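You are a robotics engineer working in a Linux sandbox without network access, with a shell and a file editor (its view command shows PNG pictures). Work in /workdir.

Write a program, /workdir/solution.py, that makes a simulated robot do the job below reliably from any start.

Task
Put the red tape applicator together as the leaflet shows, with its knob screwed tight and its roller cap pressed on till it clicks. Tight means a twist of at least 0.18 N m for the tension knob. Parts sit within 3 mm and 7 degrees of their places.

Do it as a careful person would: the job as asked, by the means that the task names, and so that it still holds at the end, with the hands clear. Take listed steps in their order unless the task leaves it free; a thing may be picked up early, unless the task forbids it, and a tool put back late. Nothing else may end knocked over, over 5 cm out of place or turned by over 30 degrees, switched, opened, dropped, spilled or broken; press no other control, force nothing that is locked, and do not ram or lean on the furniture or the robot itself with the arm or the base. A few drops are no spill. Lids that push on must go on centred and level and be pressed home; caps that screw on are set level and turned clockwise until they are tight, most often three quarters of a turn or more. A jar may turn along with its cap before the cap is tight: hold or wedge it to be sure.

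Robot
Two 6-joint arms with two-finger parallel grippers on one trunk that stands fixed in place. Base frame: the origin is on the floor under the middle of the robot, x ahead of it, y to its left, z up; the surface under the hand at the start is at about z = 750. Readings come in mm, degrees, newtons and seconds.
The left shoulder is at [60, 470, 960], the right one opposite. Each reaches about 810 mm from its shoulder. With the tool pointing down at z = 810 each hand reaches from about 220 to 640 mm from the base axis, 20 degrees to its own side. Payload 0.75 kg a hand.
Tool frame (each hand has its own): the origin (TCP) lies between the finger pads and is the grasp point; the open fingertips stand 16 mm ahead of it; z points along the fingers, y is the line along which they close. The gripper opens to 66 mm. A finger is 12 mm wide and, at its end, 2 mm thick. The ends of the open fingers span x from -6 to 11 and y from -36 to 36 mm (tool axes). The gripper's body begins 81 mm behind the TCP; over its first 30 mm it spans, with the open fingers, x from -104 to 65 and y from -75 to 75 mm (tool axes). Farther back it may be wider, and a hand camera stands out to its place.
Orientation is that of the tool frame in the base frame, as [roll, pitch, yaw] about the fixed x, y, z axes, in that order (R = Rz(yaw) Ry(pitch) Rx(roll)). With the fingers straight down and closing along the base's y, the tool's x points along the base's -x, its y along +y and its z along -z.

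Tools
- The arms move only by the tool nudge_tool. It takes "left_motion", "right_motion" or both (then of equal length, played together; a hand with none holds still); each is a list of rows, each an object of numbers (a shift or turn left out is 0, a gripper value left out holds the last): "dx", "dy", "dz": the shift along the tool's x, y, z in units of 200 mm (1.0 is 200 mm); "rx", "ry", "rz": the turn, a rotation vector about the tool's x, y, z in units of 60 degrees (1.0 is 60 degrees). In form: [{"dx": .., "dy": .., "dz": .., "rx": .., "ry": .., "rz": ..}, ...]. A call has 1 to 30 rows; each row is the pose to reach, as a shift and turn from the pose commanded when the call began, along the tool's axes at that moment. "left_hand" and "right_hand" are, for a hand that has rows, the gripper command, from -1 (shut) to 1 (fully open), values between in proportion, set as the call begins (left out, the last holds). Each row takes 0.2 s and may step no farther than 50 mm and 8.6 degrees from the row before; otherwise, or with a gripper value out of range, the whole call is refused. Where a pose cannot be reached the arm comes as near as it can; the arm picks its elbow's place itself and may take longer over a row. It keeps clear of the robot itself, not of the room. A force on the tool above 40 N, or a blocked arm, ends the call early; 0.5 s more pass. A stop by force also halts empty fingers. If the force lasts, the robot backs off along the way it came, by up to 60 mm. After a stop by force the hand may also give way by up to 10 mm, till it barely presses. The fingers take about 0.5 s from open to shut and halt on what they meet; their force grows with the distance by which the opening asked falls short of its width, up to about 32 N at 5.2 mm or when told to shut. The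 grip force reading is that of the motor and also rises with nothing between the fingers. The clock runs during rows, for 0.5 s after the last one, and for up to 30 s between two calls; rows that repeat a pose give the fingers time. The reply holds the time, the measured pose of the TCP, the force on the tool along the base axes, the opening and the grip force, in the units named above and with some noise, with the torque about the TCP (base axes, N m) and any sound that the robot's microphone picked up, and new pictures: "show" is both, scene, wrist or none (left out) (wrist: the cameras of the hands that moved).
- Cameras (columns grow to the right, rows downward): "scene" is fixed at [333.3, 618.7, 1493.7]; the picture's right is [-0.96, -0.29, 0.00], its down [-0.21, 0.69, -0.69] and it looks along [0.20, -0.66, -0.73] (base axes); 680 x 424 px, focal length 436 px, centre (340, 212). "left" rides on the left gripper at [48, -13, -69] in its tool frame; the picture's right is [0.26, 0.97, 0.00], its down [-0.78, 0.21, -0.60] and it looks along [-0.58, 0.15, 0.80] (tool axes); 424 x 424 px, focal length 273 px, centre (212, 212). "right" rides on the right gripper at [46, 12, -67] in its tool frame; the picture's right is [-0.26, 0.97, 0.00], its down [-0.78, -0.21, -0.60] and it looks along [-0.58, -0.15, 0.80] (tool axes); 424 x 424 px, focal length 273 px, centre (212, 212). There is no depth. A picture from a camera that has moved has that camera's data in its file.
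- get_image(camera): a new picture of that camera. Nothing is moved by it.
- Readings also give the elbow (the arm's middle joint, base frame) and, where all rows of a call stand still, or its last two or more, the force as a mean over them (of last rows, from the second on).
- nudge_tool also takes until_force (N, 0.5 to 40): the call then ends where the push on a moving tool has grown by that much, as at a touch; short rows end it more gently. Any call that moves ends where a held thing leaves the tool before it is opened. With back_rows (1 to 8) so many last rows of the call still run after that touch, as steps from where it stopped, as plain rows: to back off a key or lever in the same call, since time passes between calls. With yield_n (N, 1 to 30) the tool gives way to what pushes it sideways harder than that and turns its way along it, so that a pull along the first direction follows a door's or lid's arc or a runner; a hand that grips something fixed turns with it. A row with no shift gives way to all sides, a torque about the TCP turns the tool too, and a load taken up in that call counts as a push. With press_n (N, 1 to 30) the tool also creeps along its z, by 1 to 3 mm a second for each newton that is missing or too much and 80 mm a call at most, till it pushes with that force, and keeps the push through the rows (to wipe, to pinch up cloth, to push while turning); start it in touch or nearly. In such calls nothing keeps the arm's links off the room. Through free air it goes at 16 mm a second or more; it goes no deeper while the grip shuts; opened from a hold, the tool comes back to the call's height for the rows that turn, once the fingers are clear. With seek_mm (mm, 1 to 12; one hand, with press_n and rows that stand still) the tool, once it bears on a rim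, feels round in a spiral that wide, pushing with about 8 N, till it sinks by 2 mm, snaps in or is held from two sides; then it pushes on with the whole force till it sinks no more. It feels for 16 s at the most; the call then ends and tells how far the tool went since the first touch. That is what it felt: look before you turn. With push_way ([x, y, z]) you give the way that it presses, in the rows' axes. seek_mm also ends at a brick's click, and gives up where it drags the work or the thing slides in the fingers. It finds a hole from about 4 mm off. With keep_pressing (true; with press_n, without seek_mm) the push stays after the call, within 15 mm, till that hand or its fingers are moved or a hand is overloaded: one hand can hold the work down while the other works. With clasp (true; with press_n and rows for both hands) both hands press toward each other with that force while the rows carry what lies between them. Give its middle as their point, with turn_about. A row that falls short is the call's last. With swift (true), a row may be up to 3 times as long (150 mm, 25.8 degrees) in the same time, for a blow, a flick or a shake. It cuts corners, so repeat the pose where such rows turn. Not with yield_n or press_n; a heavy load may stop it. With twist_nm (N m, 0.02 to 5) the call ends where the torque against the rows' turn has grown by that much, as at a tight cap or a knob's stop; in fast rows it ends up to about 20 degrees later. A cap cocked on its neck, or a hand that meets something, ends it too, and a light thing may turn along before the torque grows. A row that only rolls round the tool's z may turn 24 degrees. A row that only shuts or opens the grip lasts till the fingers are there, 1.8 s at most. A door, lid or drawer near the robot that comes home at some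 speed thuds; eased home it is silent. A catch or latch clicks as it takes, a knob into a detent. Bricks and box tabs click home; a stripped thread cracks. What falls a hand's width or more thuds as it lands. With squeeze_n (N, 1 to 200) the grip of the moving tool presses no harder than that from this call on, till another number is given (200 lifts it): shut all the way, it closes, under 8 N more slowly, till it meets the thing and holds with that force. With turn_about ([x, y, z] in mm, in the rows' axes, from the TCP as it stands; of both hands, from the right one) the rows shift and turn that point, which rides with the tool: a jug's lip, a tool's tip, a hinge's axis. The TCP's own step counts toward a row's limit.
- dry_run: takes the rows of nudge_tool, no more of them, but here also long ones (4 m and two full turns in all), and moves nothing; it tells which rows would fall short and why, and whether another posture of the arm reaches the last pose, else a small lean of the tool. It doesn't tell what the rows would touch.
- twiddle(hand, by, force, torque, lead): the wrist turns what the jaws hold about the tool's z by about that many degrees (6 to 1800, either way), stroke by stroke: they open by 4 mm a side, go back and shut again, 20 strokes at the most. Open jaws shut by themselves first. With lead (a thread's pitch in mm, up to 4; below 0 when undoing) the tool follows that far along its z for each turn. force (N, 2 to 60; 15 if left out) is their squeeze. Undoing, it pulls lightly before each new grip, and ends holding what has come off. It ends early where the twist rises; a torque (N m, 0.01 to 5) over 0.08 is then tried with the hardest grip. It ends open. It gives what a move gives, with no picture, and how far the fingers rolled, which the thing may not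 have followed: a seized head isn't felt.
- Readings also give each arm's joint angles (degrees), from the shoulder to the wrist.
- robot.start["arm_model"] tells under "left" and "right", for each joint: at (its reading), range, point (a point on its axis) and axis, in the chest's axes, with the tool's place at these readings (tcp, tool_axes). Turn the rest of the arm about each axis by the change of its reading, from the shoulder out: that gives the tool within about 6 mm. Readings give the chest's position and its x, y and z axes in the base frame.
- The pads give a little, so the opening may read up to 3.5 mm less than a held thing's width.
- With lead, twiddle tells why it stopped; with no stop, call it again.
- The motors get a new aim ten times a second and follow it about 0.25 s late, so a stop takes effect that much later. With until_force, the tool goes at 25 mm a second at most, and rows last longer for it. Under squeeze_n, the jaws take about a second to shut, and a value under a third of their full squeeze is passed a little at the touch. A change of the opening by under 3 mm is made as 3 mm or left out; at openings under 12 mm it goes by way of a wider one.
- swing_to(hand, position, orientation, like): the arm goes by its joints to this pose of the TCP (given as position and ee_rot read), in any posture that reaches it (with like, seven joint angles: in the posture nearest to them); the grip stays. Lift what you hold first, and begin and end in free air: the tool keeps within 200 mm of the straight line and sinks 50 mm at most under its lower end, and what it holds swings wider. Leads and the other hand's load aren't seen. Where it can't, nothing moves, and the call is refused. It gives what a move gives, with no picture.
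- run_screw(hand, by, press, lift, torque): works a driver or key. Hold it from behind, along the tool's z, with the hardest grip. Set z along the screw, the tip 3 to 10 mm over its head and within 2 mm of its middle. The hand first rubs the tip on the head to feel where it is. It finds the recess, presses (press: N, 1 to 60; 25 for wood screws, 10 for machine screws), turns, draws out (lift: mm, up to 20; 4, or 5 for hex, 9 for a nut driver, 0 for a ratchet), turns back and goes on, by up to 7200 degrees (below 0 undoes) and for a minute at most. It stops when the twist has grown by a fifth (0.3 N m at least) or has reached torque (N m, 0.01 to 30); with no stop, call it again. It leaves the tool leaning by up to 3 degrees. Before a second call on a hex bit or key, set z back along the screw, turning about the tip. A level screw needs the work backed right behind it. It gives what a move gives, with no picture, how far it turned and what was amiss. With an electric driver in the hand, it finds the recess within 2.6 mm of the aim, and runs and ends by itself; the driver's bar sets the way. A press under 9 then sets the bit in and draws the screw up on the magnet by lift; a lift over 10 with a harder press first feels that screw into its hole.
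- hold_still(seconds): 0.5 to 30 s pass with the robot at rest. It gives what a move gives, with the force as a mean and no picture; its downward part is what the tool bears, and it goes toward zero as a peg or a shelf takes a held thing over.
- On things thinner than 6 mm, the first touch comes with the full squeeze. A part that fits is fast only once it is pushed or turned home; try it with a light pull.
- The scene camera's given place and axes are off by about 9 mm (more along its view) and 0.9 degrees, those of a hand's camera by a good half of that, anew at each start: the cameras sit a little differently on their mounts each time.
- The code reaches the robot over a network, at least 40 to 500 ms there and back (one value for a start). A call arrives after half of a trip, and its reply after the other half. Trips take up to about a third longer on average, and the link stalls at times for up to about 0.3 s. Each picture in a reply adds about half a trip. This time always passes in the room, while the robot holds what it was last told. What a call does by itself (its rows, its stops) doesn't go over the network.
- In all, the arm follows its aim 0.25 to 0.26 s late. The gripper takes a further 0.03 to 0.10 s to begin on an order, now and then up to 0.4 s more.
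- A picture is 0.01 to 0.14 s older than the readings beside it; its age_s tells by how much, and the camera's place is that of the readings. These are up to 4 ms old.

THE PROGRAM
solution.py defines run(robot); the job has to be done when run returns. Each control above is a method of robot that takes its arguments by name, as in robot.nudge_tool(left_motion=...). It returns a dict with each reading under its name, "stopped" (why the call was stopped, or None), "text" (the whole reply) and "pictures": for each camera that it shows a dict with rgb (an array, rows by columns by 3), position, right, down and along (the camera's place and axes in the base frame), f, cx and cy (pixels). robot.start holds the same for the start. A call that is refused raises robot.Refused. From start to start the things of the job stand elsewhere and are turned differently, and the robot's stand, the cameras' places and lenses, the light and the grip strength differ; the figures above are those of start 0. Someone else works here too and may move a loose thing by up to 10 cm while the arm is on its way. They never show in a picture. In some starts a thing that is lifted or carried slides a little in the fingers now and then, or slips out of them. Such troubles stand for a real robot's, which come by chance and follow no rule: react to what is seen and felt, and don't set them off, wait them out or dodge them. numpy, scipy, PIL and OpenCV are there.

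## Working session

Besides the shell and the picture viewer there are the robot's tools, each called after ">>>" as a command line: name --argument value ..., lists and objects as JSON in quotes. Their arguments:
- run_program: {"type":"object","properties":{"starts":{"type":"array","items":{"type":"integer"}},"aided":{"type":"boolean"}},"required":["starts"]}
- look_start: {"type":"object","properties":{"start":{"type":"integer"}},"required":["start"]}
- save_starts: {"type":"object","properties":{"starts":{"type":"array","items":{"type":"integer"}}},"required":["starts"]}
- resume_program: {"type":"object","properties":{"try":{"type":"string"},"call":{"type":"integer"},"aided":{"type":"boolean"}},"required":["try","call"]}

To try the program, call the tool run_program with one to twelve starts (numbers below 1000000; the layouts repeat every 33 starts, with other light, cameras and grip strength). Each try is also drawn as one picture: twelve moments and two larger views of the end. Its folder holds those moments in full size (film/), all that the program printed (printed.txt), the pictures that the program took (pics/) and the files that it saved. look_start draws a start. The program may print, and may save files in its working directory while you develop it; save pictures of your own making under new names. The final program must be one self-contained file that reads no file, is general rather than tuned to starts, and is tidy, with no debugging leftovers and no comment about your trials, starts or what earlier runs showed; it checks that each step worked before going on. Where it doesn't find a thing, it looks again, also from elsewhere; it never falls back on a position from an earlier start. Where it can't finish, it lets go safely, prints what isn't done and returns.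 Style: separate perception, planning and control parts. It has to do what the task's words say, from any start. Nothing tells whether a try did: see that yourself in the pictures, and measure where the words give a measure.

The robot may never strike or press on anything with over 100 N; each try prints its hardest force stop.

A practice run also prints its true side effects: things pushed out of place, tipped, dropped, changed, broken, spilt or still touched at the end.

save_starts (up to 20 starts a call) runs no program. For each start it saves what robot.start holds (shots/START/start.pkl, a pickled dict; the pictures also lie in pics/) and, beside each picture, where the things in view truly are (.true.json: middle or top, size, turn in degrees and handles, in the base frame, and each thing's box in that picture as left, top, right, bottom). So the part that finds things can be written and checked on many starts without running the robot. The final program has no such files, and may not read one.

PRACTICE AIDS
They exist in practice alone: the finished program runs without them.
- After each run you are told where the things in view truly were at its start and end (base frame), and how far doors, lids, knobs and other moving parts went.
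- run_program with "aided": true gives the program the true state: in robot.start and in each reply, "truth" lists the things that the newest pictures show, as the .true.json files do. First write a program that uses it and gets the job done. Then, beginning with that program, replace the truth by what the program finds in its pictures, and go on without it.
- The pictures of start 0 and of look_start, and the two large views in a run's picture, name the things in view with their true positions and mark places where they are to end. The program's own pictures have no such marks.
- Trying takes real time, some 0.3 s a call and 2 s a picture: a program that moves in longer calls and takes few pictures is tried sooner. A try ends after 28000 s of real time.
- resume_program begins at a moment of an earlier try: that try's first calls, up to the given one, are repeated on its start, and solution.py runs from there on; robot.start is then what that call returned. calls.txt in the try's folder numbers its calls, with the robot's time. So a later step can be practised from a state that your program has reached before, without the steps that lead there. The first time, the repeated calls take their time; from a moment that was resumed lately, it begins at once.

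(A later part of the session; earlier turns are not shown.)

```bash
cd /workdir && cat src/e_planning.py src/f_control.py
```

```text
# ---------------------------------------------------------------- planning

REACH = 598.0


def azimuth(arm, point):
    x, y = np.asarray(point)[:2] - arm.shoulder[:2]
    return np.arctan2(y, x)


def view_poses(arm, point, distance, lowest, rolls=(0,)):
    """Tool poses from which the point shows above the fingers, those that look most steeply first."""
    ray = arm.mount[:3, :3] @ (0, -0.41, 0.912)
    found = []
    for turn, tilt, roll in product(range(-90, 91, 15), range(-15, 41, 5), rolls):
        place = pointing((0, 0, 0), azimuth(arm, point) + turn * DEG, tilt * DEG, roll * DEG)
        place[:3, 3] = point - place[:3, :3] @ (arm.mount[:3, 3] + distance * ray)
        x, y, z = place[:3, 3]
        if 240 < arm.stretch(place) < REACH - 8 and z > lowest and x > 190 and y * SIDES[arm.side] > -120:
            found.append((np.arccos(-place[2, :3] @ ray) + 0.1 * abs(turn * DEG), place))
    return [place for _, place in sorted(found, key=lambda entry: entry[0])]


def view_pose(arm, point, distance, lowest=BOARD_Z + 110):
    for farther in range(0, 400, 30):
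        for place in view_poses(arm, point, distance + farther, lowest):
            if arm.solve(place) is not None:
                return place
    raise Trouble('no view of a place can be reached')


def telling_views(calibration, arm, point, count):
    """Views of the frame that together tell most about this arm's errors."""
    options = []
    for distance in range(230, 560, 40):
        if len(options) < 60:
            for place in view_poses(arm, point, distance, BOARD_Z + 130, (-15, 0, 15))[::4]:
                joints = arm.solve(place)
                if joints is not None and place[0, 3] < 480:
                    twists = np.c_[-arm.error_twists(joints), adjoint(calibration.stands[-1])[:, (0, 1, 5)]]
                    blur = spread(0.4, 0.15) * distance / 230
                    options.append((place, joints, adjoint(pose(-point)) @ twists / blur[:, None]))
    first = 18 * calibration.arms.index(arm)
    index = np.r_[first:first + 18, -3:0]
    known, chosen = np.linalg.inv(calibration.covariance[np.ix_(index, index)]), []
    for _ in range(min(count, len(options))):
        chosen.append(options.pop(np.argmax([np.linalg.slogdet(known + rate.T @ rate)[1] for _, _, rate in options])))
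        known = known + chosen[-1][2].T @ chosen[-1][2]
    return [place for place, _, _ in sorted(chosen, key=lambda option: option[1][5])]


def clearest_view(picture, places, opening, held, scene, name, point):
    """Of these tool poses, the one whose picture will place this point of a thing best; earlier ones are preferred."""
    options, place, prior = [], scene.places()[name], belief(3, (0.6, 0.6, 2))
    for rank, tool in enumerate(places):
        joints = picture.arm.solve(tool)
        if joints is not None:
            sight = Sight(picture.foreseen(joints, opening, held), name, place, scene.others(name))
            options.append((sight.doubt(point, prior) + 0.01 * rank, tool))
    if not options:
        raise Trouble(f'no view of the {name} can be reached')
    return min(options, key=lambda option: option[0])[1]


def poses_around(arm, tool, z):
    """Poses turned like this one, about it at this height or more, the nearest first."""
    ahead = np.r_[-tool[:2, 0] / norm(tool[:2, 0]), 0]
    steps = sorted(product((0, 25, 50, -25), (0, 35, -35), (0, 45)), key=norm)
    return [raised(arm, pose(x * ahead + y * np.cross((0, 0, 1), ahead)) @ tool, z + rise) for x, y, rise in steps]


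class Relief:
    """Heights of all that stands about, on a grid of 1 mm. Beyond the board the room is given a wide berth."""
    CORNER, CELLS = np.array([0, -800]), np.array([900, 1600])

    def __init__(self, scene, *without):
        x, y = np.ogrid[:self.CELLS[0], :self.CELLS[1]]
        x, y = x + self.CORNER[0] - scene.board[0, 3], y + self.CORNER[1] - scene.board[1, 3]
        (a, b), (c, d) = scene.board[:2, :2]
        beyond = np.maximum(a * x + c * y - BOARD_SIZE[0] / 2, 0.5 * (np.abs(b * x + d * y) - BOARD_SIZE[1] / 2))
        heights = np.clip((beyond - 30) / 0.6, 0, 255).astype(np.uint8)
        solids = [apply(place, solid.corners) for name, place in scene.others(*without) for solid in SHAPES[name].bodies]
        for corners in sorted(solids, key=lambda corners: corners[:, 2].max()):
            hull = cv2.convexHull(((corners[:, :2] - self.CORNER)[:, ::-1] * 8).astype(np.int32))
            cv2.fillConvexPoly(heights, hull, int(corners[:, 2].max() - BOARD_Z), shift=3)
        self.widened = {}
        for reach in range(1, 21):
            heights = cv2.dilate(heights, cv2.getStructuringElement(reach % 2, (3, 3)))
            if reach in (1, 3, 6, 10, 20):
                self.widened[reach] = heights

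    def gaps(self, places, points, reach):
        """For each pose, the least height of its points over what lies within this reach of them."""
        world = points @ places[:, :3, :3].transpose(0, 2, 1) + places[:, None, :3, 3]
        x, y = np.moveaxis((world[..., :2] - self.CORNER).round().clip(0, self.CELLS - 1).astype(int), -1, 0)
        return (world[..., 2] - BOARD_Z - self.widened[reach][x, y]).min(1)

    def crowding(self, places, opening):
        """A price for how near the hand comes to things at each pose."""
        fingers, price = finger_points(opening), 0
        for points, reach, least, fine in ((fingers, 1, -1, np.inf), (fingers, 3, -1, 3), (fingers, 6, -1, 1),
                                           (BODY_POINTS, 10, 4, np.inf), (BODY_POINTS, 20, 10, 2)):
            price = price + np.where(self.gaps(places, points, reach) < least, fine, 0)
        return price


class Pinch:
    """A way to hold a thing: at this spot of its top, this deep, across this width, maybe by a part on it."""

    def __init__(self, top, depth, width, spot=(0, 0), heading=0, on_axis=False, by=None):
        self.top, self.depth, self.width, self.spot, self.heading = top, depth, width, spot, heading * DEG
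        self.by = by
        self.pad = np.array([0 if on_axis else TIP[0] - 0.04 * depth, 0, TIP[2] - depth / 2])

    def hold(self, tilt):
        """The tool's pose in the thing's axes."""
        z = self.top - self.depth + self.depth / 2 * np.cos(tilt) + (8.9 - self.pad[0]) * np.sin(tilt)
        return pointing((*self.spot, z), self.heading, tilt) @ pose(-self.pad)


PINCHES = {
    'frame': [Pinch(top, depth, width, SPINDLE, heading, by=by) for heading in range(0, 360, 20) for top, depth, width, by in
              ((SPINDLE_TOP, 18, 8, None), (SPINDLE_TOP, 9, 8, 'hub'), (PLATE_TOP + 85, 11, 31, 'knob'))],
    'ring': [Pinch(8, 7.2, 32)],
    'hub': [Pinch(53, 14, 22, heading=45)],
    'tape': [Pinch(48, 22, 12.7, (0, y)) for y in (-44.2, 44.2)],
    'collar': [Pinch(8, 7.2, 26)],
    'knob': [Pinch(16, 11, 31, heading=15, on_axis=True)],
    'roller': [Pinch(54, 24, 22)],
    'cap': [Pinch(14, 11.5, 15)],
    'bar': [Pinch(60, 18, 3, heading=heading) for heading in (0, 180)],
    'grip': [Pinch(41.4, 12, 12.4)] + [Pinch(41.4, 8, 12.4, (x, 0)) for x in (-27, 27)],
}
HOVER = 65.0
TILTS = range(0, 50, 7)
RELEASE_PLAY = 10.0


def alike(name, place):
    """The poses in which the thing fills the same space."""
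    return np.array([place @ flat(0, 0, yaw, 0) for yaw in np.arange(0, 359 * DEG, SHAPES[name].period or 10 * DEG)])


def effort(arm, relief, places, opening):
    """A price for working at each pose: the arm's stretch, the wrist's turn and the nearness of things."""
    stretch = np.maximum(arm.stretch(places), arm.stretch(up(40) @ places))
    x, y = (places[:, :2, 3] - arm.shoulder[:2]).T
    turn = np.abs(wrap(np.arctan2(-places[:, 1, 0], -places[:, 0, 0]) - np.arctan2(y, x))) / DEG
    price = (turn / 80) ** 2 + np.maximum(stretch - 560, 0) / 20
    price[(stretch > REACH) | (arm.stretch(places) < 215) | (turn > 150)] = np.inf
    able = np.isfinite(price)
    price[able] += relief.crowding(places[able], opening)
    return price


def easiest(arm, relief, places, hold, opening, prices=0):
    """The lowest price of working with this hold on a thing at one of these poses, and that pose."""
    prices = prices + effort(arm, relief, places @ hold, opening)
    for index in np.argsort(prices)[:4]:
        if np.isfinite(prices[index]) and arm.solve(places[index] @ hold) is not None:
            return prices[index], places[index]
    return np.inf, None


Move = namedtuple('Move', 'price arm name pinch hold opening start goal')


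def plan_move(scene, arms, name, goals, prices=0, tilts=TILTS):
    """The easiest way to take a thing to one of these poses, or None."""
    here, there, moves = Relief(scene), Relief(scene, name, *(scene.mounted if name == 'frame' else ())), []
    starts = alike(name, scene.loose[name])
    for tilt, arm, pinch, play in product(tilts, arms, PINCHES[name], (18, 11)):
        price, hold = tilt / 7 + 1.5 * (play < 18) + 4 * (pinch.depth in (8, 9)), pinch.hold(tilt * DEG)
        if pinch.by in (None, *scene.mounted) and all(price < move.price for move in moves):
            taking, start = easiest(arm, here, starts, hold, pinch.width + play)
            if start is not None:
                putting, goal = easiest(arm, there, goals, hold, pinch.width + RELEASE_PLAY, prices)
                if goal is not None:
                    moves.append(Move(price + taking + putting, arm, name, pinch, hold, pinch.width + play, start, goal))
    return min(moves, key=lambda move: move.price, default=None)


def seats(scene, name):
    """The poses in which a part may be let go on the frame."""
    spot, z, _ = SEATS[name]
    seat = scene.loose['frame'] @ flat(*spot, 0, z + (14.5 if name == 'grip' else 0))
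    return alike(name, seat)


def raised(arm, place, z):
    """The pose lifted to this height, and drawn in as far as the arm needs."""
    place = up(max(0, z - place[2, 3])) @ place
    inward = np.r_[arm.shoulder[:2] - place[:2, 3], 0]
    return pose(inward / norm(inward) * 1.2 * max(0, arm.stretch(place) - REACH)) @ place


def route(arm, relief, joints, goal, points):
    """The ends of the lowest swing that takes these points of the hand clear from above here to above the goal."""
    start = arm.place(joints)
    for z in np.arange(min(start[2, 3], goal[2, 3]), BOARD_Z + 330, 15):
        ends = raised(arm, start, z), raised(arm, goal, z)
        first, last = arm.solve(ends[0], joints), arm.solve(ends[1])
        if first is not None and last is not None:
            shares = np.linspace(0, 1, int(np.abs(last - first).max() / (2.5 * DEG)) + 3)
            places = np.array([arm.place(first + (last - first) * share) for share in shares])
            if relief.gaps(places, points, 20).min() > 10:
                return ends
    raise Trouble('no free way for the hand')


def free_spots(scene, name, spots, *without):
    """Those of these poses in which the thing stands on the board, well clear of all others."""
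    shape, relief = SHAPES[name], Relief(scene, name, *without)
    inside = np.array([scene.within_board(apply(spot, shape.underside)).min() > 4 for spot in spots])
    return spots[inside & (relief.gaps(spots, shape.underside, 20) > -1)]


def strain_at_work(arms, frame):
    """By how much the arms are short of reaching all seats on the frame with the fingers straight down."""
    left, right = (arm.shoulder[:2] for arm in arms)
    spindle, pin, socket, notch = (apply(frame, (*spot, 0))[:2] for spot in (SPINDLE, PIN, SOCKET, NOTCH))
    return max(norm(spindle - left) - 560, norm(pin - right) - 565, norm(socket - right) - 570,
               norm(notch - right) - 645, abs(wrap(yaw_of(frame) + 90 * DEG)) / DEG - 40)


def in_the_way(scene, frame):
    """The loose things that leave too little room for work on a frame at this pose."""
    room = Prism(rectangle(-100, 105, -78, 70), -10, 200)
    return [name for name, place in scene.loose.items() if name != 'frame'
            and room.distance(apply(inv(frame) @ place, SHAPES[name].underside)).min() < 0]


def work_place(scene, arms):
    """Where the frame is best worked on, and the things that have to make way for that."""
    options = []
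    for x, y, yaw in product(range(320, 430, 10), range(-60, 70, 10), range(-120, -59, 15)):
        frame = flat(x, y, yaw * DEG)
        strain, inside = strain_at_work(arms, frame), scene.within_board(apply(frame, SHAPES['frame'].underside)).min()
        if strain < 15 and inside > -12:
            names = in_the_way(scene, frame)
            price = max(strain, -15) / 5 + 4 * max(strain, 0) + max(0, 5 - inside) / 2 + abs(yaw + 90) / 30
            price += 3 * len(names) + 100 * (scene_hits(scene, frame, 'holder'))
            options.append((price, frame, [name for name in names if name not in ('holder', 'bar')]))
    return min(options, key=lambda option: option[0])[1:]


def scene_hits(scene, frame, name):
    points = apply(inv(frame) @ scene.loose[name], SHAPES[name].underside)
    return Prism(rectangle(-95, 95, -65, 61), -10, 200).distance(points).min() < 0


def frame_stops(scene, goal):
    """Free poses for the frame on its way to a goal, and a price for each."""
    spots = np.array([flat(x, y, yaw * DEG) for x in goal[0, 3] + np.arange(-60, 121, 20)
                      for y in goal[1, 3] + np.arange(-90, 91, 30) for yaw in range(0, 360, 30)])
    spots = free_spots(scene, 'frame', spots, *scene.mounted)
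    prices = [norm(spot[:2, 3] - goal[:2, 3]) / 15 + abs(wrap(yaw_of(spot) - yaw_of(goal))) for spot in spots]
    best = np.argsort(prices)[:120]
    return spots[best], np.array(prices)[best]


def side_spots(scene, name, frame):
    """Free poses on the board, away from a frame at work, and a price for each."""
    spots = np.array([flat(x, y) for x in range(220, 520, 20) for y in range(-460, 461, 20)])
    away = Prism(rectangle(-105, 110, -85, 75), -10, 200).distance(apply(inv(frame), spots[:, :3, 3]))
    spots = free_spots(scene, name, spots[away > SHAPES[name].radius])
    side = 1 if SEATS[name][0] is SPINDLE else -1
    prices = np.maximum(norm(spots[:, :2, 3] - (60, 470 * side)) - 480, 0) / 10
    prices += norm(spots[:, :2, 3] - scene.loose[name][:2, 3]) / 150
    best = np.argsort(prices)[:25]
    yaws = alike(name, np.eye(4)) if SHAPES[name].period != np.pi else alike('ring', np.eye(4))
    return (spots[best, None] @ yaws).reshape(-1, 4, 4), np.repeat(prices[best], len(yaws))


# ---------------------------------------------------------------- control

class Hand:
    """Moves one hand to true poses, leading each soft joint by its sag and its friction.

    joints, place: where the hand is; target: the joints last wanted; aim: the joints last commanded;
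    way: how each joint last moved, from -1 to 1; held: the name of what it holds and that thing's pose in the tool.
    """

    def __init__(self, robot, side):
        self.robot, self.side, self.arm = robot, side, Arm(robot.start, side)
        self.way, self.held, self.pinch, self.sounds = np.zeros(6), None, None, []
        self.note(robot.start)
        self.picture = Picture(self.arm, robot.start)
        self.target, self.aim = self.joints, self.joints + self.lead(self.joints, self.way)

    @property
    def place(self):
        return self.arm.place(self.joints)

    def note(self, reply):
        self.reply, self.joints, self.opening = reply, self.arm.read(reply), reply[self.side + '_gripper_width']
        self.torque = reply[self.side + '_torque'][2]
        if reply.get('heard'):
            log('   heard', reply['heard'])  #D
            self.sounds.append(str(reply['heard']))

    def holds(self):
        """Whether the fingers still stand as wide as what they took."""
        return self.held is not None and -2.5 < self.opening - self.pinch.width < 2 and self.opening > 0.6

    def lead(self, joints, way):
        """By how much the command has to be ahead of joints that move this way."""
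        load = np.clip(np.sin(joints[1]), -0.3, 0.8)
        sag = np.array([0, -0.72 - 0.9 * load, -0.52, 0, 0, 0])
        return (sag + way * np.array([0.24, 0.48 + 0.45 * load, 0.38, 0.15, 0.08, 0.18])) * DEG

    def send(self, aims, **options):
        back = inv(self.arm.chain(self.aim)[0])
        rows = [untwist(back @ self.arm.chain(aim)[0]) / spread(200, 60) for aim in aims]
        motion = [dict(zip(('dx', 'dy', 'dz', 'rx', 'ry', 'rz'), map(float, row))) for row in rows]
        self.note(self.robot.nudge_tool(**{self.side + '_motion': motion}, **options))
        self.aim = aims[-1]
        if self.reply['stopped']:
            log('   stopped:', self.reply['stopped'])  #D
            self.target, self.aim = self.joints, self.joints + self.lead(self.joints, self.way)

    def follow(self, path, **options):
        """Runs along a path of joints; tells whether it got to the end."""
        offset, aims = self.aim - self.target - self.lead(self.target, self.way), []
        for joints in path:
            self.way, self.target = np.clip(self.way + (joints - self.target) / (0.06 * DEG), -1, 1), joints
            aims.append(joints + self.lead(joints, self.way) + offset)
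        for first in range(0, len(aims), 30):
            self.send(aims[first:first + 30], **options)
            if self.reply['stopped']:
                return False
        return True

    def swing(self, goal, speed=30):
        """Goes by the joints to a pose, through free air."""
        end, start = self.arm.solve(goal), self.joints
        if end is None:
            raise Trouble('a pose is out of reach')
        places = [self.arm.place(start + (end - start) * share) for share in np.linspace(0, 1, 9)]
        steps = np.array([untwist(inv(a) @ b) for a, b in zip(places, places[1:])])
        rows = int(8 * 1.57 * max(norm(steps[:, :3]).max() / speed, norm(steps[:, 3:]).max() / (7 * DEG))) + 2
        self.target = self.aim - self.lead(start, self.way)
        if not self.follow([start + (end - start) * share for share in eased(rows)] + [end]):
            raise Trouble('the arm was stopped on its way')
        self.aim = np.clip(self.aim, *(self.joints + self.lead(self.joints, way) for way in (-1.5, 1.5)))
        self.target = self.joints

    def slide(self, goal, speed=12, **options):
        """Goes straight to a pose; tells whether it got to the end."""
        start, joints, path = self.arm.place(self.target), self.target, []
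        step = untwist(inv(start) @ goal)
        for share in eased(int(1.57 * max(norm(step[:3]) / speed, norm(step[3:]) / (4 * DEG))) + 1):
            joints = self.arm.solve(between(start, goal, share), joints)
            if joints is None:
                raise Trouble('a pose is out of reach')
            path.append(joints)
        return self.follow(path + path[-1:], **options)

    def shift(self, step, speed=4, **options):
        return self.slide(pose(step) @ self.arm.place(self.target), speed, **options)

    def settle(self, goal, point, tolerance, tries=4):
        """In free air, corrects until this point of the tool is where the goal has it."""
        for _ in range(tries):
            miss = apply(goal, point) - apply(self.place, point)
            log('   settle', miss)  #D
            if norm(miss[:2]) < tolerance and abs(miss[2]) < 2 * tolerance:
                break
            self.shift(0.7 * miss * (1, 1, abs(miss[2]) > tolerance))
        joints = self.arm.solve(goal, self.joints)
        self.target = self.joints if joints is None else joints

    def roll(self, angle, step=8 * DEG, sink=0, **options):
        """Turns the hand about its own axis by the last joint, counter-clockwise from above; may sink meanwhile."""
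        lower = self.arm.solve(up(-sink) @ self.arm.place(self.target), self.target)
        change = (lower - self.target) + np.r_[np.zeros(5), angle]
        return self.follow([self.target + change * share for share in np.linspace(0, 1, int(abs(angle) / step) + 2)[1:]],
                           **options)

    def travel(self, goal, relief):
        """Goes up, across and down to a pose, clear of all things."""
        points = np.r_[finger_points(self.opening)[::3], BODY_POINTS]
        if self.held:
            points = np.r_[points, apply(self.held[1], SHAPES[self.held[0]].underside)]
        first, last = route(self.arm, relief, self.joints, goal, points)
        if norm(first[:3, 3] - self.place[:3, 3]) > 1:
            self.slide(first, 20)
        self.swing(last, 22 if self.held else 35)
        if norm(last[:3, 3] - goal[:3, 3]) > 1:
            self.slide(goal, 20)

    def fingers(self, opening):
        return {self.side + '_hand': float(np.clip(2 * opening / FULL_OPENING - 1, -1, 1))}

    def grip(self, opening, **options):
        self.send([self.aim] * 3, **self.fingers(opening), **options)

    def look(self):
        self.send([self.aim], show='wrist')
        self.picture = Picture(self.arm, self.reply, self.held)
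        return self.picture


def eased(rows):
    return np.sin(np.linspace(0, np.pi / 2, rows + 1)[1:]) ** 2
```

```bash
cd /workdir && cat src/g_job.py; cat dev/harness.py; cat resume.txt; ls dev runs
```

```text
# ---------------------------------------------------------------- the job

LOOSE_THINGS = ('ring', 'cap', 'grip', 'tape', 'hub', 'holder', 'roller', 'knob', 'collar')
FEELING = [(0, 0), (0, 2), (0, -2), (1, -2), (1, 2), (-1, 2), (-1, -2), (2, -2.5), (2, 2.5), (-2, 2.5), (-2, -2.5)]
PITCH, FREE_TURNS, STROKE_END = 1.25, 5.4, 135 * DEG
TIGHTENING_TORQUE = 0.33


class Job:
    def __init__(self, robot):
        self.hands = {side: Hand(robot, side) for side in SIDES}
        self.arms = [hand.arm for hand in self.hands.values()]
        self.scene, self.calibration = Scene(), Calibration(self.arms)

    # Moving about

    def go(self, hand, goal):
        if self.scene.board is None:
            hand.swing(goal)
        else:
            hand.travel(goal, Relief(self.scene))

    def park(self, hand):
        rest = pointing((290, 420 * SIDES[hand.side], 1010), 0)
        if norm(hand.place[:3, 3] - rest[:3, 3]) > 40:
            self.go(hand, rest)

    def use(self, arm):
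        """The hand of this arm, with the other one out of its way."""
        for hand in self.hands.values():
            if hand.arm is not arm:
                self.park(hand)
        return self.hands[arm.side]

    # Looking

    def survey(self):
        pictures = []
        for arm in self.arms:
            hand = self.use(arm)
            own = [hand.picture]
            for x, y in ((260, 60), (520, 60), (540, 230), (500, 400), (250, 410), (250, 240)):
                self.go(hand, view_pose(arm, np.array([x, y * SIDES[arm.side], BOARD_Z]), 330, BOARD_Z + 170))
                own.append(hand.look())
            arm.mount = max(map(fit_mount, own), key=lambda fit: fit[1])[0]
            pictures += own[1:]
        for fit in filter(None, map(find_frame, pictures)):
            self.calibration.add(fit)
        self.calibrate(4)
        for arm in self.arms:
            arm.board_tone = board_tone([picture for picture in pictures if picture.arm is arm])
        self.scene.board = find_board(pictures)
        for name in LOOSE_THINGS:
            fit = find_thing(pictures, name, self.open_board(name), self.scene.others(name))
            if fit:
                self.record(name, fit.place)
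        for name in LOOSE_THINGS:
            if name not in self.scene.loose:
                self.search(name)

    def calibrate(self, views):
        for arm in self.arms[::-1]:
            hand = self.use(arm)
            for place in telling_views(self.calibration, arm, self.calibration.stands[-1][:3, 3] + (0, 0, 20), views):
                self.go(hand, place)
                fit = find_frame(hand.look(), self.scene.others('frame'), self.calibration.stands[-1])
                log('  cal', arm.side, fit and (fit.count, fit.support, fit.agreement), len(self.calibration.stands))  #D
                if fit:
                    self.calibration.add(fit)
        self.scene.loose['frame'] = self.calibration.stands[-1]

    def record(self, name, place):
        self.scene.loose[name] = level(place, BOARD_Z)
        if name == 'holder' and 'bar' not in self.scene.mounted:
            self.scene.loose['bar'] = flat(*place[:2, 3], wrap(yaw_of(place) + 90 * DEG, np.pi) - 90 * DEG, BOARD_Z + 3)

    def open_board(self, name):
        """Mask of the work area in which this thing may stand."""
        free = self.scene.within_board(WORK_AREA) > -25
        for other, place in self.scene.others(name, 'bar'):
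            free &= norm(WORK_AREA - place[:2, 3]) > (30 if other in ('frame', 'grip') else SHAPES[other].radius)
        return free

    def search(self, name):
        """Looks for a thing around where it was, then all over the board."""
        points = list(apply(self.scene.board, list(product((-80, 80), range(-320, 321, 160), [0]))))
        if name in self.scene.loose:
            last = self.scene.loose[name][:3, 3]
            points = [last] + sorted(points, key=lambda point: norm(point - last))
        for point in points:
            hand = self.use(self.arms[int(point[1] < 0)])
            self.go(hand, view_pose(hand.arm, point, 300, BOARD_Z + 150))
            picture, others = hand.look(), self.scene.others(name)
            if name == 'frame':
                fit = find_frame(picture, self.scene.others(name), self.scene.loose[name])
            else:
                fit = find_thing([picture], name, self.open_board(name), others)
            log('  search', name, point, fit and fit.place[:3, 3])  #D
            if fit:
                self.record(name, fit.place)
                return fit
        raise Trouble(f'the {name} is not to be seen')

    def sight_frame(self, picture, point):
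        """The frame's pose, level and true to this picture at this point of it; None if it isn't where it was."""
        fit = best_fit(picture, 'frame', [self.scene.loose['frame']], belief((3, 3, 1), (0.3, 0.3, 2)),
                       self.scene.others('frame'))
        log('  frame', fit.place[:3, 3], untwist(fit.place)[3:] / DEG, fit.count, fit.support, fit.agreement, truth('frame'))  #D
        keep(fit)  #D
        if fit.count < 20 or min(fit.support, fit.agreement) < 0.6:
            return None
        frame = level(fit.place)
        frame[:3, 3] += apply(fit.place, point) - apply(frame, point)
        self.record('frame', frame)
        return frame

    def check_hold(self, hand, picture):
        """Finds how the held thing sits between the fingers."""
        name, held = hand.held
        if not hand.holds():
            raise Trouble(f'the {name} has slipped out of the fingers')
        prior = belief((1.5, 0.3, 1.5), (0.7, 2, 1), inv(held) @ pose(hand.pinch.pad))
        fit = best_fit(picture, name, [picture.tool() @ held], prior, in_hand=True)
        found = inv(picture.tool()) @ fit.place
        log('  in hand', untwist(found @ inv(held))[3:] / DEG, found[:3, 3] - held[:3, 3], fit.count, fit.support, fit.agreement, hand.opening)  #D
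        keep(fit)  #D
        if fit.support + fit.agreement > 1.3:
            hand.held = picture.held = (name, found)

    # Handling

    def take(self, name, plan):
        """Looks at a thing from above until it is where the plan has it, then picks it up."""
        for _ in range(4):
            move = plan()
            if move is None:
                raise Trouble(f'the {name} cannot be reached')
            hand, seen = self.use(move.arm), 'holder' if name == 'bar' else name
            log(' take', name, move.arm.side, 'tilt', lean_of(move.hold) / DEG, 'price', move.price, move.start[:3, 3])  #D
            grasp = move.start @ move.hold
            if hand.opening < FULL_OPENING - 3:
                hand.grip(FULL_OPENING)
            self.go(hand, raised(hand.arm, grasp, grasp[2, 3] + (HOVER if SHAPES[name].radius < 40 else 100)))
            fit = locate(hand.look(), seen, self.scene.loose[seen][:2, 3], self.scene.others(seen))
            log('  seen', fit and (fit.place[:3, 3], yaw_of(fit.place) / DEG, fit.support, fit.agreement), truth(seen))  #D
            if fit is None:
                self.search(seen)
                continue
            self.record(seen, fit.place)
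            place, period = self.scene.loose[name], SHAPES[name].period
            turn = wrap(yaw_of(place) - yaw_of(move.start), period) if period else 0
            if norm(place[:2, 3] - move.start[:2, 3]) < 10 and abs(turn) < 16 * DEG:
                start = flat(*place[:2, 3], yaw_of(move.start) + turn, place[2, 3] + 0.7 * (fit.place[2, 3] - BOARD_Z))
                self.pick_up(hand, move._replace(start=start))
                return hand, move
        raise Trouble(f'the {name} is not where it was seen')

    def pick_up(self, hand, move):
        name, grasp = move.name, move.start @ move.hold
        above = up(move.pinch.depth + 8) @ grasp
        hand.slide(above, 20, **hand.fingers(move.opening))
        hand.settle(above, TIP, 1.5)
        hand.slide(grasp, 8)
        hand.settle(grasp, TIP, 0.9, 2)
        hand.grip(0)
        log('  gripped', hand.place[:3, 3] - grasp[:3, 3], hand.opening)  #D
        held = inv(move.hold)
        held[:3, 3] += (inv(hand.place) @ move.start - held)[:3, 3] * (1, 0, 1)
        hand.held, hand.pinch = (name, held), move.pinch
        if not hand.holds():
            raise Trouble(f'the {name} is not between the fingers')
        del self.scene.loose[name]
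        hand.slide(up(25) @ grasp, 8)
        self.check_hold(hand, hand.look())

    def set_down(self, hand, goal):
        name, held = hand.held
        self.go(hand, up(12) @ goal @ inv(held))
        hand.settle(up(12) @ goal @ inv(held), held[:3, 3], 1.5)
        hand.slide(up(-2) @ goal @ inv(held), 4)
        self.record(name, hand.place @ held)
        log('  set down', (hand.place @ held - goal)[:3, 3])  #D
        self.let_go(hand)

    def let_go(self, hand):
        hand.grip(max(hand.pinch.width + RELEASE_PLAY, 13))
        hand.held = None
        hand.slide(raised(hand.arm, hand.place, hand.place[2, 3] + hand.pinch.depth + 25), 12)
        hand.grip(FULL_OPENING)

    def set_aside(self, name, frame):
        spots, prices = side_spots(self.scene, name, frame)
        hand, move = self.take(name, lambda: plan_move(self.scene, self.arms, name, spots, prices))
        self.set_down(hand, move.goal)

    def bring_frame(self):
        goal, names = work_place(self.scene, self.arms)
        log('frame to', goal[:2, 3], yaw_of(goal) / DEG, names)  #D
        for name in names:
            self.set_aside(name, goal)
        for _ in range(2):
            if plan_move(self.scene, self.arms, 'frame', goal[None]) is None:
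                hand, move = self.take('frame', lambda: plan_move(self.scene, self.arms, 'frame', *frame_stops(self.scene, goal)))
                self.set_down(hand, move.goal)
        hand, _ = self.take('frame', lambda: plan_move(self.scene, self.arms, 'frame', goal[None]))
        self.set_down(hand, goal)
        fit = self.search('frame')
        if not self.scene.mounted:
            self.calibration.add(fit, moved=True)
            self.calibrate(2)

    def fetch(self, name):
        def plan():
            return plan_move(self.scene, self.arms, name, seats(self.scene, name), 0, (0,) if name == 'knob' else TILTS)
        if plan() is None:
            self.set_aside(name, self.scene.loose['frame'])
        return self.take(name, plan)

    # Mounting

    def line_up(self, hand, seat):
        """Brings the held part over its seat, by a fresh look at both; gives the pose that it is to have."""
        name, held = hand.held
        guide = np.r_[SEATS[name][0], SEATS[name][2]]
        over = self.scene.loose['frame'] @ seat @ inv(held)
        places = poses_around(hand.arm, over, over[2, 3] - seat[2, 3] + 105)
        self.go(hand, clearest_view(hand.picture, places, hand.opening, hand.held, self.scene, 'frame', guide))
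        self.check_hold(hand, hand.look())
        frame = self.sight_frame(hand.picture, guide)
        if frame is None:
            raise Trouble('the frame is not where it was')
        hand.slide(raised(hand.arm, frame @ seat @ inv(hand.held[1]), over[2, 3] - seat[2, 3] + 97), 15)
        return frame @ seat

    def insert(self, hand, goal, rise):
        """Lowers the held part into its guide, feeling about if it bears on the rim; gives the goal as felt."""
        name, held = hand.held
        entry, tool = goal[:3, 3] + (0, 0, rise), up(rise) @ goal @ inv(held)
        for height, speed, tolerance in ((9, 10, 1.5), (4, 4, 0.6)):
            hand.slide(up(height) @ tool, speed)
            hand.settle(up(height) @ tool, held[:3, 3], tolerance)
        hand.slide(up(-6) @ tool, 3)
        for spot in np.repeat(FEELING, 2, 0):
            miss = (hand.place @ held)[:3, 3] - entry
            log('   feel', spot, miss @ goal[:3, :3], hand.reply[hand.side + '_wrist_force'])  #D
            if miss[2] < -2.2:
                return pose(miss * (1, 1, 0)) @ goal
            hand.shift((goal[:3, :3] @ (*spot, 0) - miss) * (1, 1, 0), 1.5)
        raise Trouble(f'the {name} does not go in')

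    def lower(self, hand, goal):
        name, held = hand.held
        hand.slide(up(-2) @ goal @ inv(held), 8)
        log('  seated', (hand.place @ held - goal)[:3, 3], hand.reply[hand.side + '_wrist_force'])  #D

    def press_cap(self, hand, goal):
        held = hand.held[1]
        for _ in range(10):
            if any('snap' in sound for sound in hand.sounds):
                return
            miss = (hand.place @ held - goal)[:3, 3]
            hand.shift((*-0.5 * miss[:2], -3))
            log('  press', miss, hand.reply[hand.side + '_wrist_force'])  #D
        raise Trouble('the cap does not click')

    def screw(self, hand):
        """Runs the knob down in long strokes, then tightens it in short steps; a push keeps the frame from turning."""
        turns, drags = 0, []
        for _ in range(14):
            start, room = hand.joints[5], hand.target[5] + STROKE_END
            angle = min(room, (FREE_TURNS - turns) * 2 * np.pi)
            if angle > 10 * DEG and hand.roll(-angle, 12 * DEG, PITCH * angle / (2 * np.pi), twist_nm=0.15):
                drags.append(hand.torque)
                log('   turn', turns, hand.joints[5] / DEG, hand.torque, (hand.place @ hand.held[1])[:3, 3], hand.reply[hand.side + '_wrist_force'])  #D
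            elif self.tighten(hand, np.median(drags or [0.2])):
                return
            turns += (start - hand.joints[5]) / (2 * np.pi)
            self.regrip(hand, turns)
        raise Trouble('the knob does not get tight')

    def tighten(self, hand, drag):
        hand.shift((0, 0, -5))
        twists, pushes = [0], 0
        while hand.target[5] > -STROKE_END - (25 * DEG if twists[-1] > 0.1 else 0):
            seated = twists[-1] > 0.1
            pushes += seated
            hand.roll((-3 if seated else -8) * DEG, 4 * DEG, 0.8 * (seated and pushes < 12))
            twists.append(hand.torque - drag)
            log('   tight', hand.joints[5] / DEG, twists[-1], (hand.place @ hand.held[1])[:3, 3], hand.reply[hand.side + '_wrist_force'])  #D
            if np.mean(twists[-2:]) > TIGHTENING_TORQUE:
                return True
        return False

    def regrip(self, hand, turns):
        """Lets go of the knob, turns back and takes it again where it is seen."""
        knob = level(hand.place @ hand.held[1], BOARD_Z + SEATS['knob'][1] + max(0, 6 - turns) * PITCH)
        hold, hand.held = hand.pinch.hold(0), None
        hand.grip(FULL_OPENING)
        back = (STROKE_END - hand.joints[5]) // (30 * DEG) * 30 * DEG
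        hand.slide(pose((knob @ hold - hand.place)[:3, 3]) @ hand.place, 5)
        hand.roll(back, 20 * DEG)
        knob = knob @ flat(0, 0, back, 0)
        fit = best_fit(hand.look(), 'knob', [knob], belief((4, 4, 1), (0.5, 0.5, 6)))
        log('   knob', fit.place[:3, 3] - knob[:3, 3], wrap(yaw_of(fit.place) - yaw_of(knob)) / DEG, fit.support, fit.agreement, truth('knob'), truth('frame'))  #D
        if fit.support < 0.5:
            raise Trouble('the knob is not where it was')
        grasp = level(fit.place) @ hold
        hand.slide(grasp, 5, **hand.fingers(42))
        hand.settle(grasp, (0, 0, 10), 0.8)
        hand.grip(0)
        hand.held = ('knob', inv(hold))
        if not hand.holds():
            raise Trouble('the knob is not between the fingers')
        hand.shift((0, 0, -4))

    def inspect(self, hand, name):
        """Looks at a part just mounted; tells how far it is from its seat."""
        guide = np.r_[SEATS[name][0], SEATS[name][2]]
        places = poses_around(hand.arm, hand.place, BOARD_Z + 150)
        self.go(hand, clearest_view(hand.picture, places, hand.opening, None, self.scene, 'frame', guide))
        picture = hand.look()
        frame = self.sight_frame(picture, guide)
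        if frame is None:
            fit = self.search('frame')
            picture, frame = fit.picture, fit.place
        seat = frame @ self.scene.mounted[name]
        fit = best_fit(picture, name, [seat], belief((2, 2, 3), (2, 2, 5)), self.scene.others(name))
        keep(fit)  #D
        log('  after', untwist(inv(seat) @ fit.place) / spread(1, 1), fit.count, fit.support, fit.agreement, truth(name), truth('frame'))  #D

    def mount(self, name):
        log('MOUNT', name)  #D
        hand, move = self.fetch(name)
        self.put_on(hand, inv(self.scene.loose['frame']) @ move.goal)

    def put_on(self, hand, seat):
        save(self, 'put_on', hand, seat)  #D
        name = hand.held[0]
        goal = self.line_up(hand, seat)
        hand.sounds.clear()
        goal = self.insert(hand, goal, SEATS[name][2] - seat[2, 3])
        if name == 'knob':
            self.screw(hand)
        elif name == 'cap':
            self.press_cap(hand, goal)
        else:
            self.lower(hand, goal)
        self.scene.mounted[name] = level(seat, SEATS[name][1])
        self.let_go(hand)
        self.inspect(hand, name)

    def run(self):
        self.survey()
        log('survey', {n: p[:2, 3] for n, p in self.scene.loose.items()})  #D
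        self.assemble()

    def assemble(self):
        save(self, 'assemble')  #D
        if not self.scene.mounted and strain_at_work(self.arms, self.scene.loose['frame']) > 0:
            self.bring_frame()
        for name in SEATS:
            if name not in self.scene.mounted:
                save(self, 'assemble')  #D
                self.mount(name)
        for hand in self.hands.values():
            self.park(hand)
import sys, os, traceback; sys.path.insert(0,'/workdir/dev')
import main; from main import *; from rec import *
np.set_printoptions(precision=1,suppress=True,linewidth=200)
def fmt(a):
    if isinstance(a,(float,np.floating)): return '%.2f'%a
    if isinstance(a,(tuple,list)): return '('+' '.join(map(fmt,a))+')'
    if isinstance(a,dict): return ' '.join(f'{k}={fmt(v)}' for k,v in a.items())
    if isinstance(a,np.ndarray) and a.ndim==1: return '['+' '.join('%.1f'%x for x in a)+']'
    return str(a)
def run(robot):
    R=Rec(robot); out=open('out.txt','w'); base=[0]
    N=lambda: len(R.log)-1+base[0]
    main.log=lambda *a: print(N(),*map(fmt,a),file=out,flush=True)
    def truth(n):
        t=R.truth.get(n); return t and 'T[%.0f %.0f %.0f y%.0f t%.0f]'%(*t['centre'][:2],t['foot_top_z'][0],t['yaw'],t['tilt'])
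    main.truth=truth
    def keep(f):
        import load; cv2.imwrite('fit_%03d_%s.jpg'%(N(),f.name),load.show(f,212,2,1.3))
    main.keep=keep
    class P(pickle.Pickler):
        def persistent_id(s,o): return 'R' if o is R else None
    class U(pickle.Unpickler):
        def persistent_load(s,i): return R
    def save(job,method,*args):
        with open('ck_%d.pkl'%N(),'wb') as f: P(f).dump((job,method,args))
        main.log('ck',method)
    main.save=save
    try:
        if robot.start['t']>0:
            f=open('/workdir/resume.txt').read().split(); base[0]=int(f[1])
            job,method,args=U(open(f'/workdir/runs/{f[0]}/ck_{f[1]}.pkl','rb')).load()
            getattr(job,method)(*args)
            if method!='assemble': job.assemble()
        else: Job(R).run()
    except Exception: print(traceback.format_exc()[-900:],file=out,flush=True)
    finally: main.log('end t',R.log[-1][2]['t']); R.save()
014_start3 186
dev:
__pycache__
ba0.py
ba_f.py
ba_frame.py
col.py
ex.py
frame_ba.pkl
fric.py
geo.py
harness.py
kerr.py
kin.py
load.py
main.py
mont.py
mounts.pkl
reach.py
rec.py
sag.py
stats.py
t1.py
t10.py
t2.py
t3.py
t4.py
t5.py
t6.py
t7.py
t8.py
t9.py
vis.py
zoom.py

runs:
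003_start2
004_start0
005_start3
006_start12
006_start3
007_start13
007_start24
007_start3
008_start0
008_start8
009_start0
009_start12
009_start13
009_start24
010_start12
011_start13
011_start19
011_start3
011_start8
012_start3
013_start3
014_start3
015_start3
016_start0
```

View /workdir/start0/pics/000_scene.png

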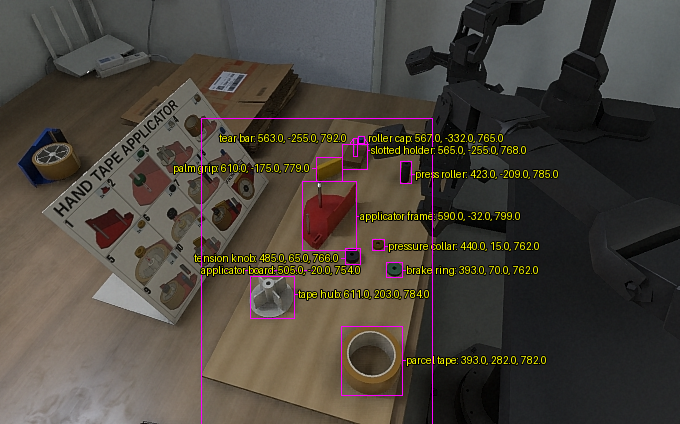

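```bash
cd /workdir && ls runs/014_start3 | head -80; ls runs/014_start3/pics | head -60; cat dev/rec.py dev/load.py dev/mont.py; ls shots | head -50; cat shots/0/*.true.json | head -c 3000; ls shots/0
```

```text
calls.txt
ck_105.pkl
ck_117.pkl
ck_128.pkl
ck_143.pkl
ck_152.pkl
ck_186.pkl
ck_319.pkl
ck_334.pkl
ck_346.pkl
ck_359.pkl
ck_374.pkl
ck_391.pkl
ck_400.pkl
ck_414.pkl
ck_47.pkl
ck_64.pkl
ck_76.pkl
ck_85.pkl
ck_97.pkl
film
film.png
fit_056_frame.jpg
fit_073_ring.jpg
fit_075_frame.jpg
fit_075_ring.jpg
fit_094_hub.jpg
fit_096_frame.jpg
fit_096_hub.jpg
fit_114_tape.jpg
fit_116_frame.jpg
fit_116_tape.jpg
fit_139_collar.jpg
fit_142_collar.jpg
fit_142_frame.jpg
fit_164_knob.jpg
fit_182_knob.jpg
fit_185_frame.jpg
fit_185_knob.jpg
fit_330_roller.jpg
fit_333_frame.jpg
fit_333_roller.jpg
fit_356_cap.jpg
fit_358_cap.jpg
fit_358_frame.jpg
fit_387_bar.jpg
fit_390_bar.jpg
fit_390_frame.jpg
fit_410_grip.jpg
fit_413_frame.jpg
fit_413_grip.jpg
log.pkl
out.txt
pics
printed.txt
solution.py
000_left.json
000_left.png
000_right.json
000_right.png
000_scene.json
000_scene.png
004_left.json
004_left.png
007_left.json
007_left.png
009_left.json
009_left.png
012_left.json
012_left.png
014_left.json
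014_left.png
017_left.json
017_left.png
022_right.json
022_right.png
024_right.json
024_right.png
027_right.json
027_right.png
029_right.json
029_right.png
032_right.json
032_right.png
034_right.json
034_right.png
037_right.json
037_right.png
039_right.json
039_right.png
044_right.json
044_right.png
047_right.json
047_right.png
054_left.json
054_left.png
057_left.json
057_left.png
060_left.json
060_left.png
064_left.json
064_left.png
067_left.json
067_left.png
075_left.json
075_left.png
085_right.json
085_right.png
089_left.json
089_left.png
095_left.json
095_left.png
098_left.json
098_left.png
109_left.json
109_left.png
"""dev: wraps the robot and records all replies"""
import pickle, sys, numpy as np
NAMES={'applicator frame':'frame','brake ring':'ring','tape hub':'hub','parcel tape':'tape','pressure collar':'collar','tension knob':'knob','press roller':'roller','roller cap':'cap','tear bar':'bar','palm grip':'grip','slotted holder':'holder','applicator board':'board'}
class Rec:
    def __init__(s,r):
        s._r=r; s.Refused=r.Refused; s.start=r.start; s.log=[('start',{},r.start)]; s.truth={}; s.up(r.start); s.tag=''
    def up(s,r):
        for t in r.get('truth') or []:
            if t['name'] in NAMES: s.truth[NAMES[t['name']]]=t
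        r['known']=dict(s.truth)
    def __getattr__(s,n):
        f=getattr(s._r,n)
        def g(**k):
            r=f(**k); s.up(r); r['tag']=s.tag; s.log.append((n,k,r)); return r
        return g
    def save(s,f='log.pkl'): pickle.dump(s.log,open(f,'wb'))
import os,sys,pickle,time; sys.path.insert(0,'/workdir/dev')
from main import *
from mont import mont
np.set_printoptions(precision=2,suppress=True,linewidth=170)
def load(run):
    L=pickle.load(open(f'/workdir/runs/{run}/log.pkl','rb')); f=f'/workdir/runs/{run}/cal.pkl'
    arms={s:Arm(L[0][2],s) for s in SIDES}
    P=[]
    for i,(n,k,r) in enumerate(L):
        for s in SIDES:
            if s in r.get('pictures',{}):
                p=Picture(arms[s],r); p.tag=r.get('tag',''); p.known=r['known']; p.i=i; P.append(p)
    if not os.path.exists(f):
        c=Calibration(arms.values())
        for a in arms.values(): a.mount=fit_mount(Picture(a,L[0][2]))[0]
        for p in P:
            if p.tag in('survey','cal'):
                ft=find_frame(p)
                if ft: c.add(ft)
        pickle.dump({s:(a.errors,a.mount) for s,a in arms.items()},open(f,'wb'))
    cal=pickle.load(open(f,'rb'))
    for s,a in arms.items(): a.errors,a.mount=cal[s]
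    for s,a in arms.items(): a.board_tone=board_tone([p for p in P if p.tag=='survey' and p.arm is a])
    # gauge: truth -> calibrated world, from the frame
    p=[p for p in P if p.tag=='cal'][-1]; ft=find_frame(p); G=np.eye(4)
    if ft: G=flat(*ft.place[:2,3],yaw_of(ft.place))@inv(tp(p.known['frame']))
    G[:3,:3]=np.eye(3) if ft is None else rot((0,0,0)); 
    if ft: G[:2,3]=ft.place[:2,3]-p.known['frame']['centre'][:2]
    for p in P: p.at={n:G@tp(t,BOARD_Z+(3 if n=='bar' else 0)) for n,t in p.known.items()}
    return P
def tp(t,z=BOARD_Z): return flat(*t['centre'][:2],t['yaw']*DEG,z)
def crop(p,pt,half=60,s=3,gain=1.3):
    u=p.project(apply(inv(p.camera()),pt)); x,y=np.clip(u.astype(int)-half,0,424-2*half)
    im=cv2.resize(np.clip(p.raw[y:y+2*half,x:x+2*half,::-1]*gain,0,255).astype(np.uint8),None,fx=s,fy=s,interpolation=cv2.INTER_CUBIC)
    return im,np.array([x,y])

def show(f,half=110,s=2,gain=1.4):
    im,o=crop(f.picture,apply(f.place,(0,0,f.shape.height/3)),half,s,gain); pts,U,nm,pol=f.visible_edges()
    if len(U):
        off,ok=f.measure(U,nm,pol,1.2)
        for u,g,q in zip((U-o)*s,ok&(abs(off)<.7),pol): cv2.circle(im,(int(u[0]),int(u[1])),1,((0,255,0) if q else (255,200,0)) if g else (255,0,255),-1)
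    return im
import sys, cv2, numpy as np
def mont(ims, cols, scale=1, labels=None):
    h=max(i.shape[0] for i in ims); w=max(i.shape[1] for i in ims)
    rows=(len(ims)+cols-1)//cols
    out=np.zeros((rows*h,cols*w,3),np.uint8)
    for k,i in enumerate(ims):
        i=i.copy()
        if labels: cv2.putText(i,str(labels[k]),(4,14),0,0.45,(0,255,255),1)
        out[k//cols*h:k//cols*h+i.shape[0],k%cols*w:k%cols*w+i.shape[1]]=i
    if scale!=1: out=cv2.resize(out,None,fx=scale,fy=scale,interpolation=cv2.INTER_CUBIC if scale>1 else cv2.INTER_AREA)
    return out
if __name__=='__main__':
    out=sys.argv[1]; cols=int(sys.argv[2]); sc=float(sys.argv[3])
    fs=sys.argv[4:]
    cv2.imwrite(out,mont([cv2.imread(f) for f in fs],cols,sc,['/'.join(f.split('/')[-3::2]) for f in fs]))
0
1
10
11
12
13
14
15
16
17
18
19
2
20
21
22
23
24
25
26
27
28
29
3
30
31
32
33
34
35
36
37
38
39
4
5
6
7
8
9
pics
start.pklcat: 'shots/0/*.true.json': No such file or directory
```

```bash
cd /workdir && ls runs/003_start2/pics runs/004_start0/pics | head -80; ls v | head -80; python3 dev/mont.py v/m.png 6 0.5 $(ls runs/003_start2/pics/*left.png runs/003_start2/pics/*right.png | head -24)
```

```text
runs/003_start2/pics:
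000_left.json
000_left.png
000_right.json
000_right.png
000_scene.json
000_scene.png

runs/004_start0/pics:
000_left.json
000_left.png
000_right.json
000_right.png
000_scene.json
000_scene.png
002_left.json
002_left.png
003_left.json
003_left.png
005_left.json
005_left.png
006_left.json
006_left.png
007_left.json
007_left.png
008_left.json
008_left.png
a.png
b.png
c.png
```

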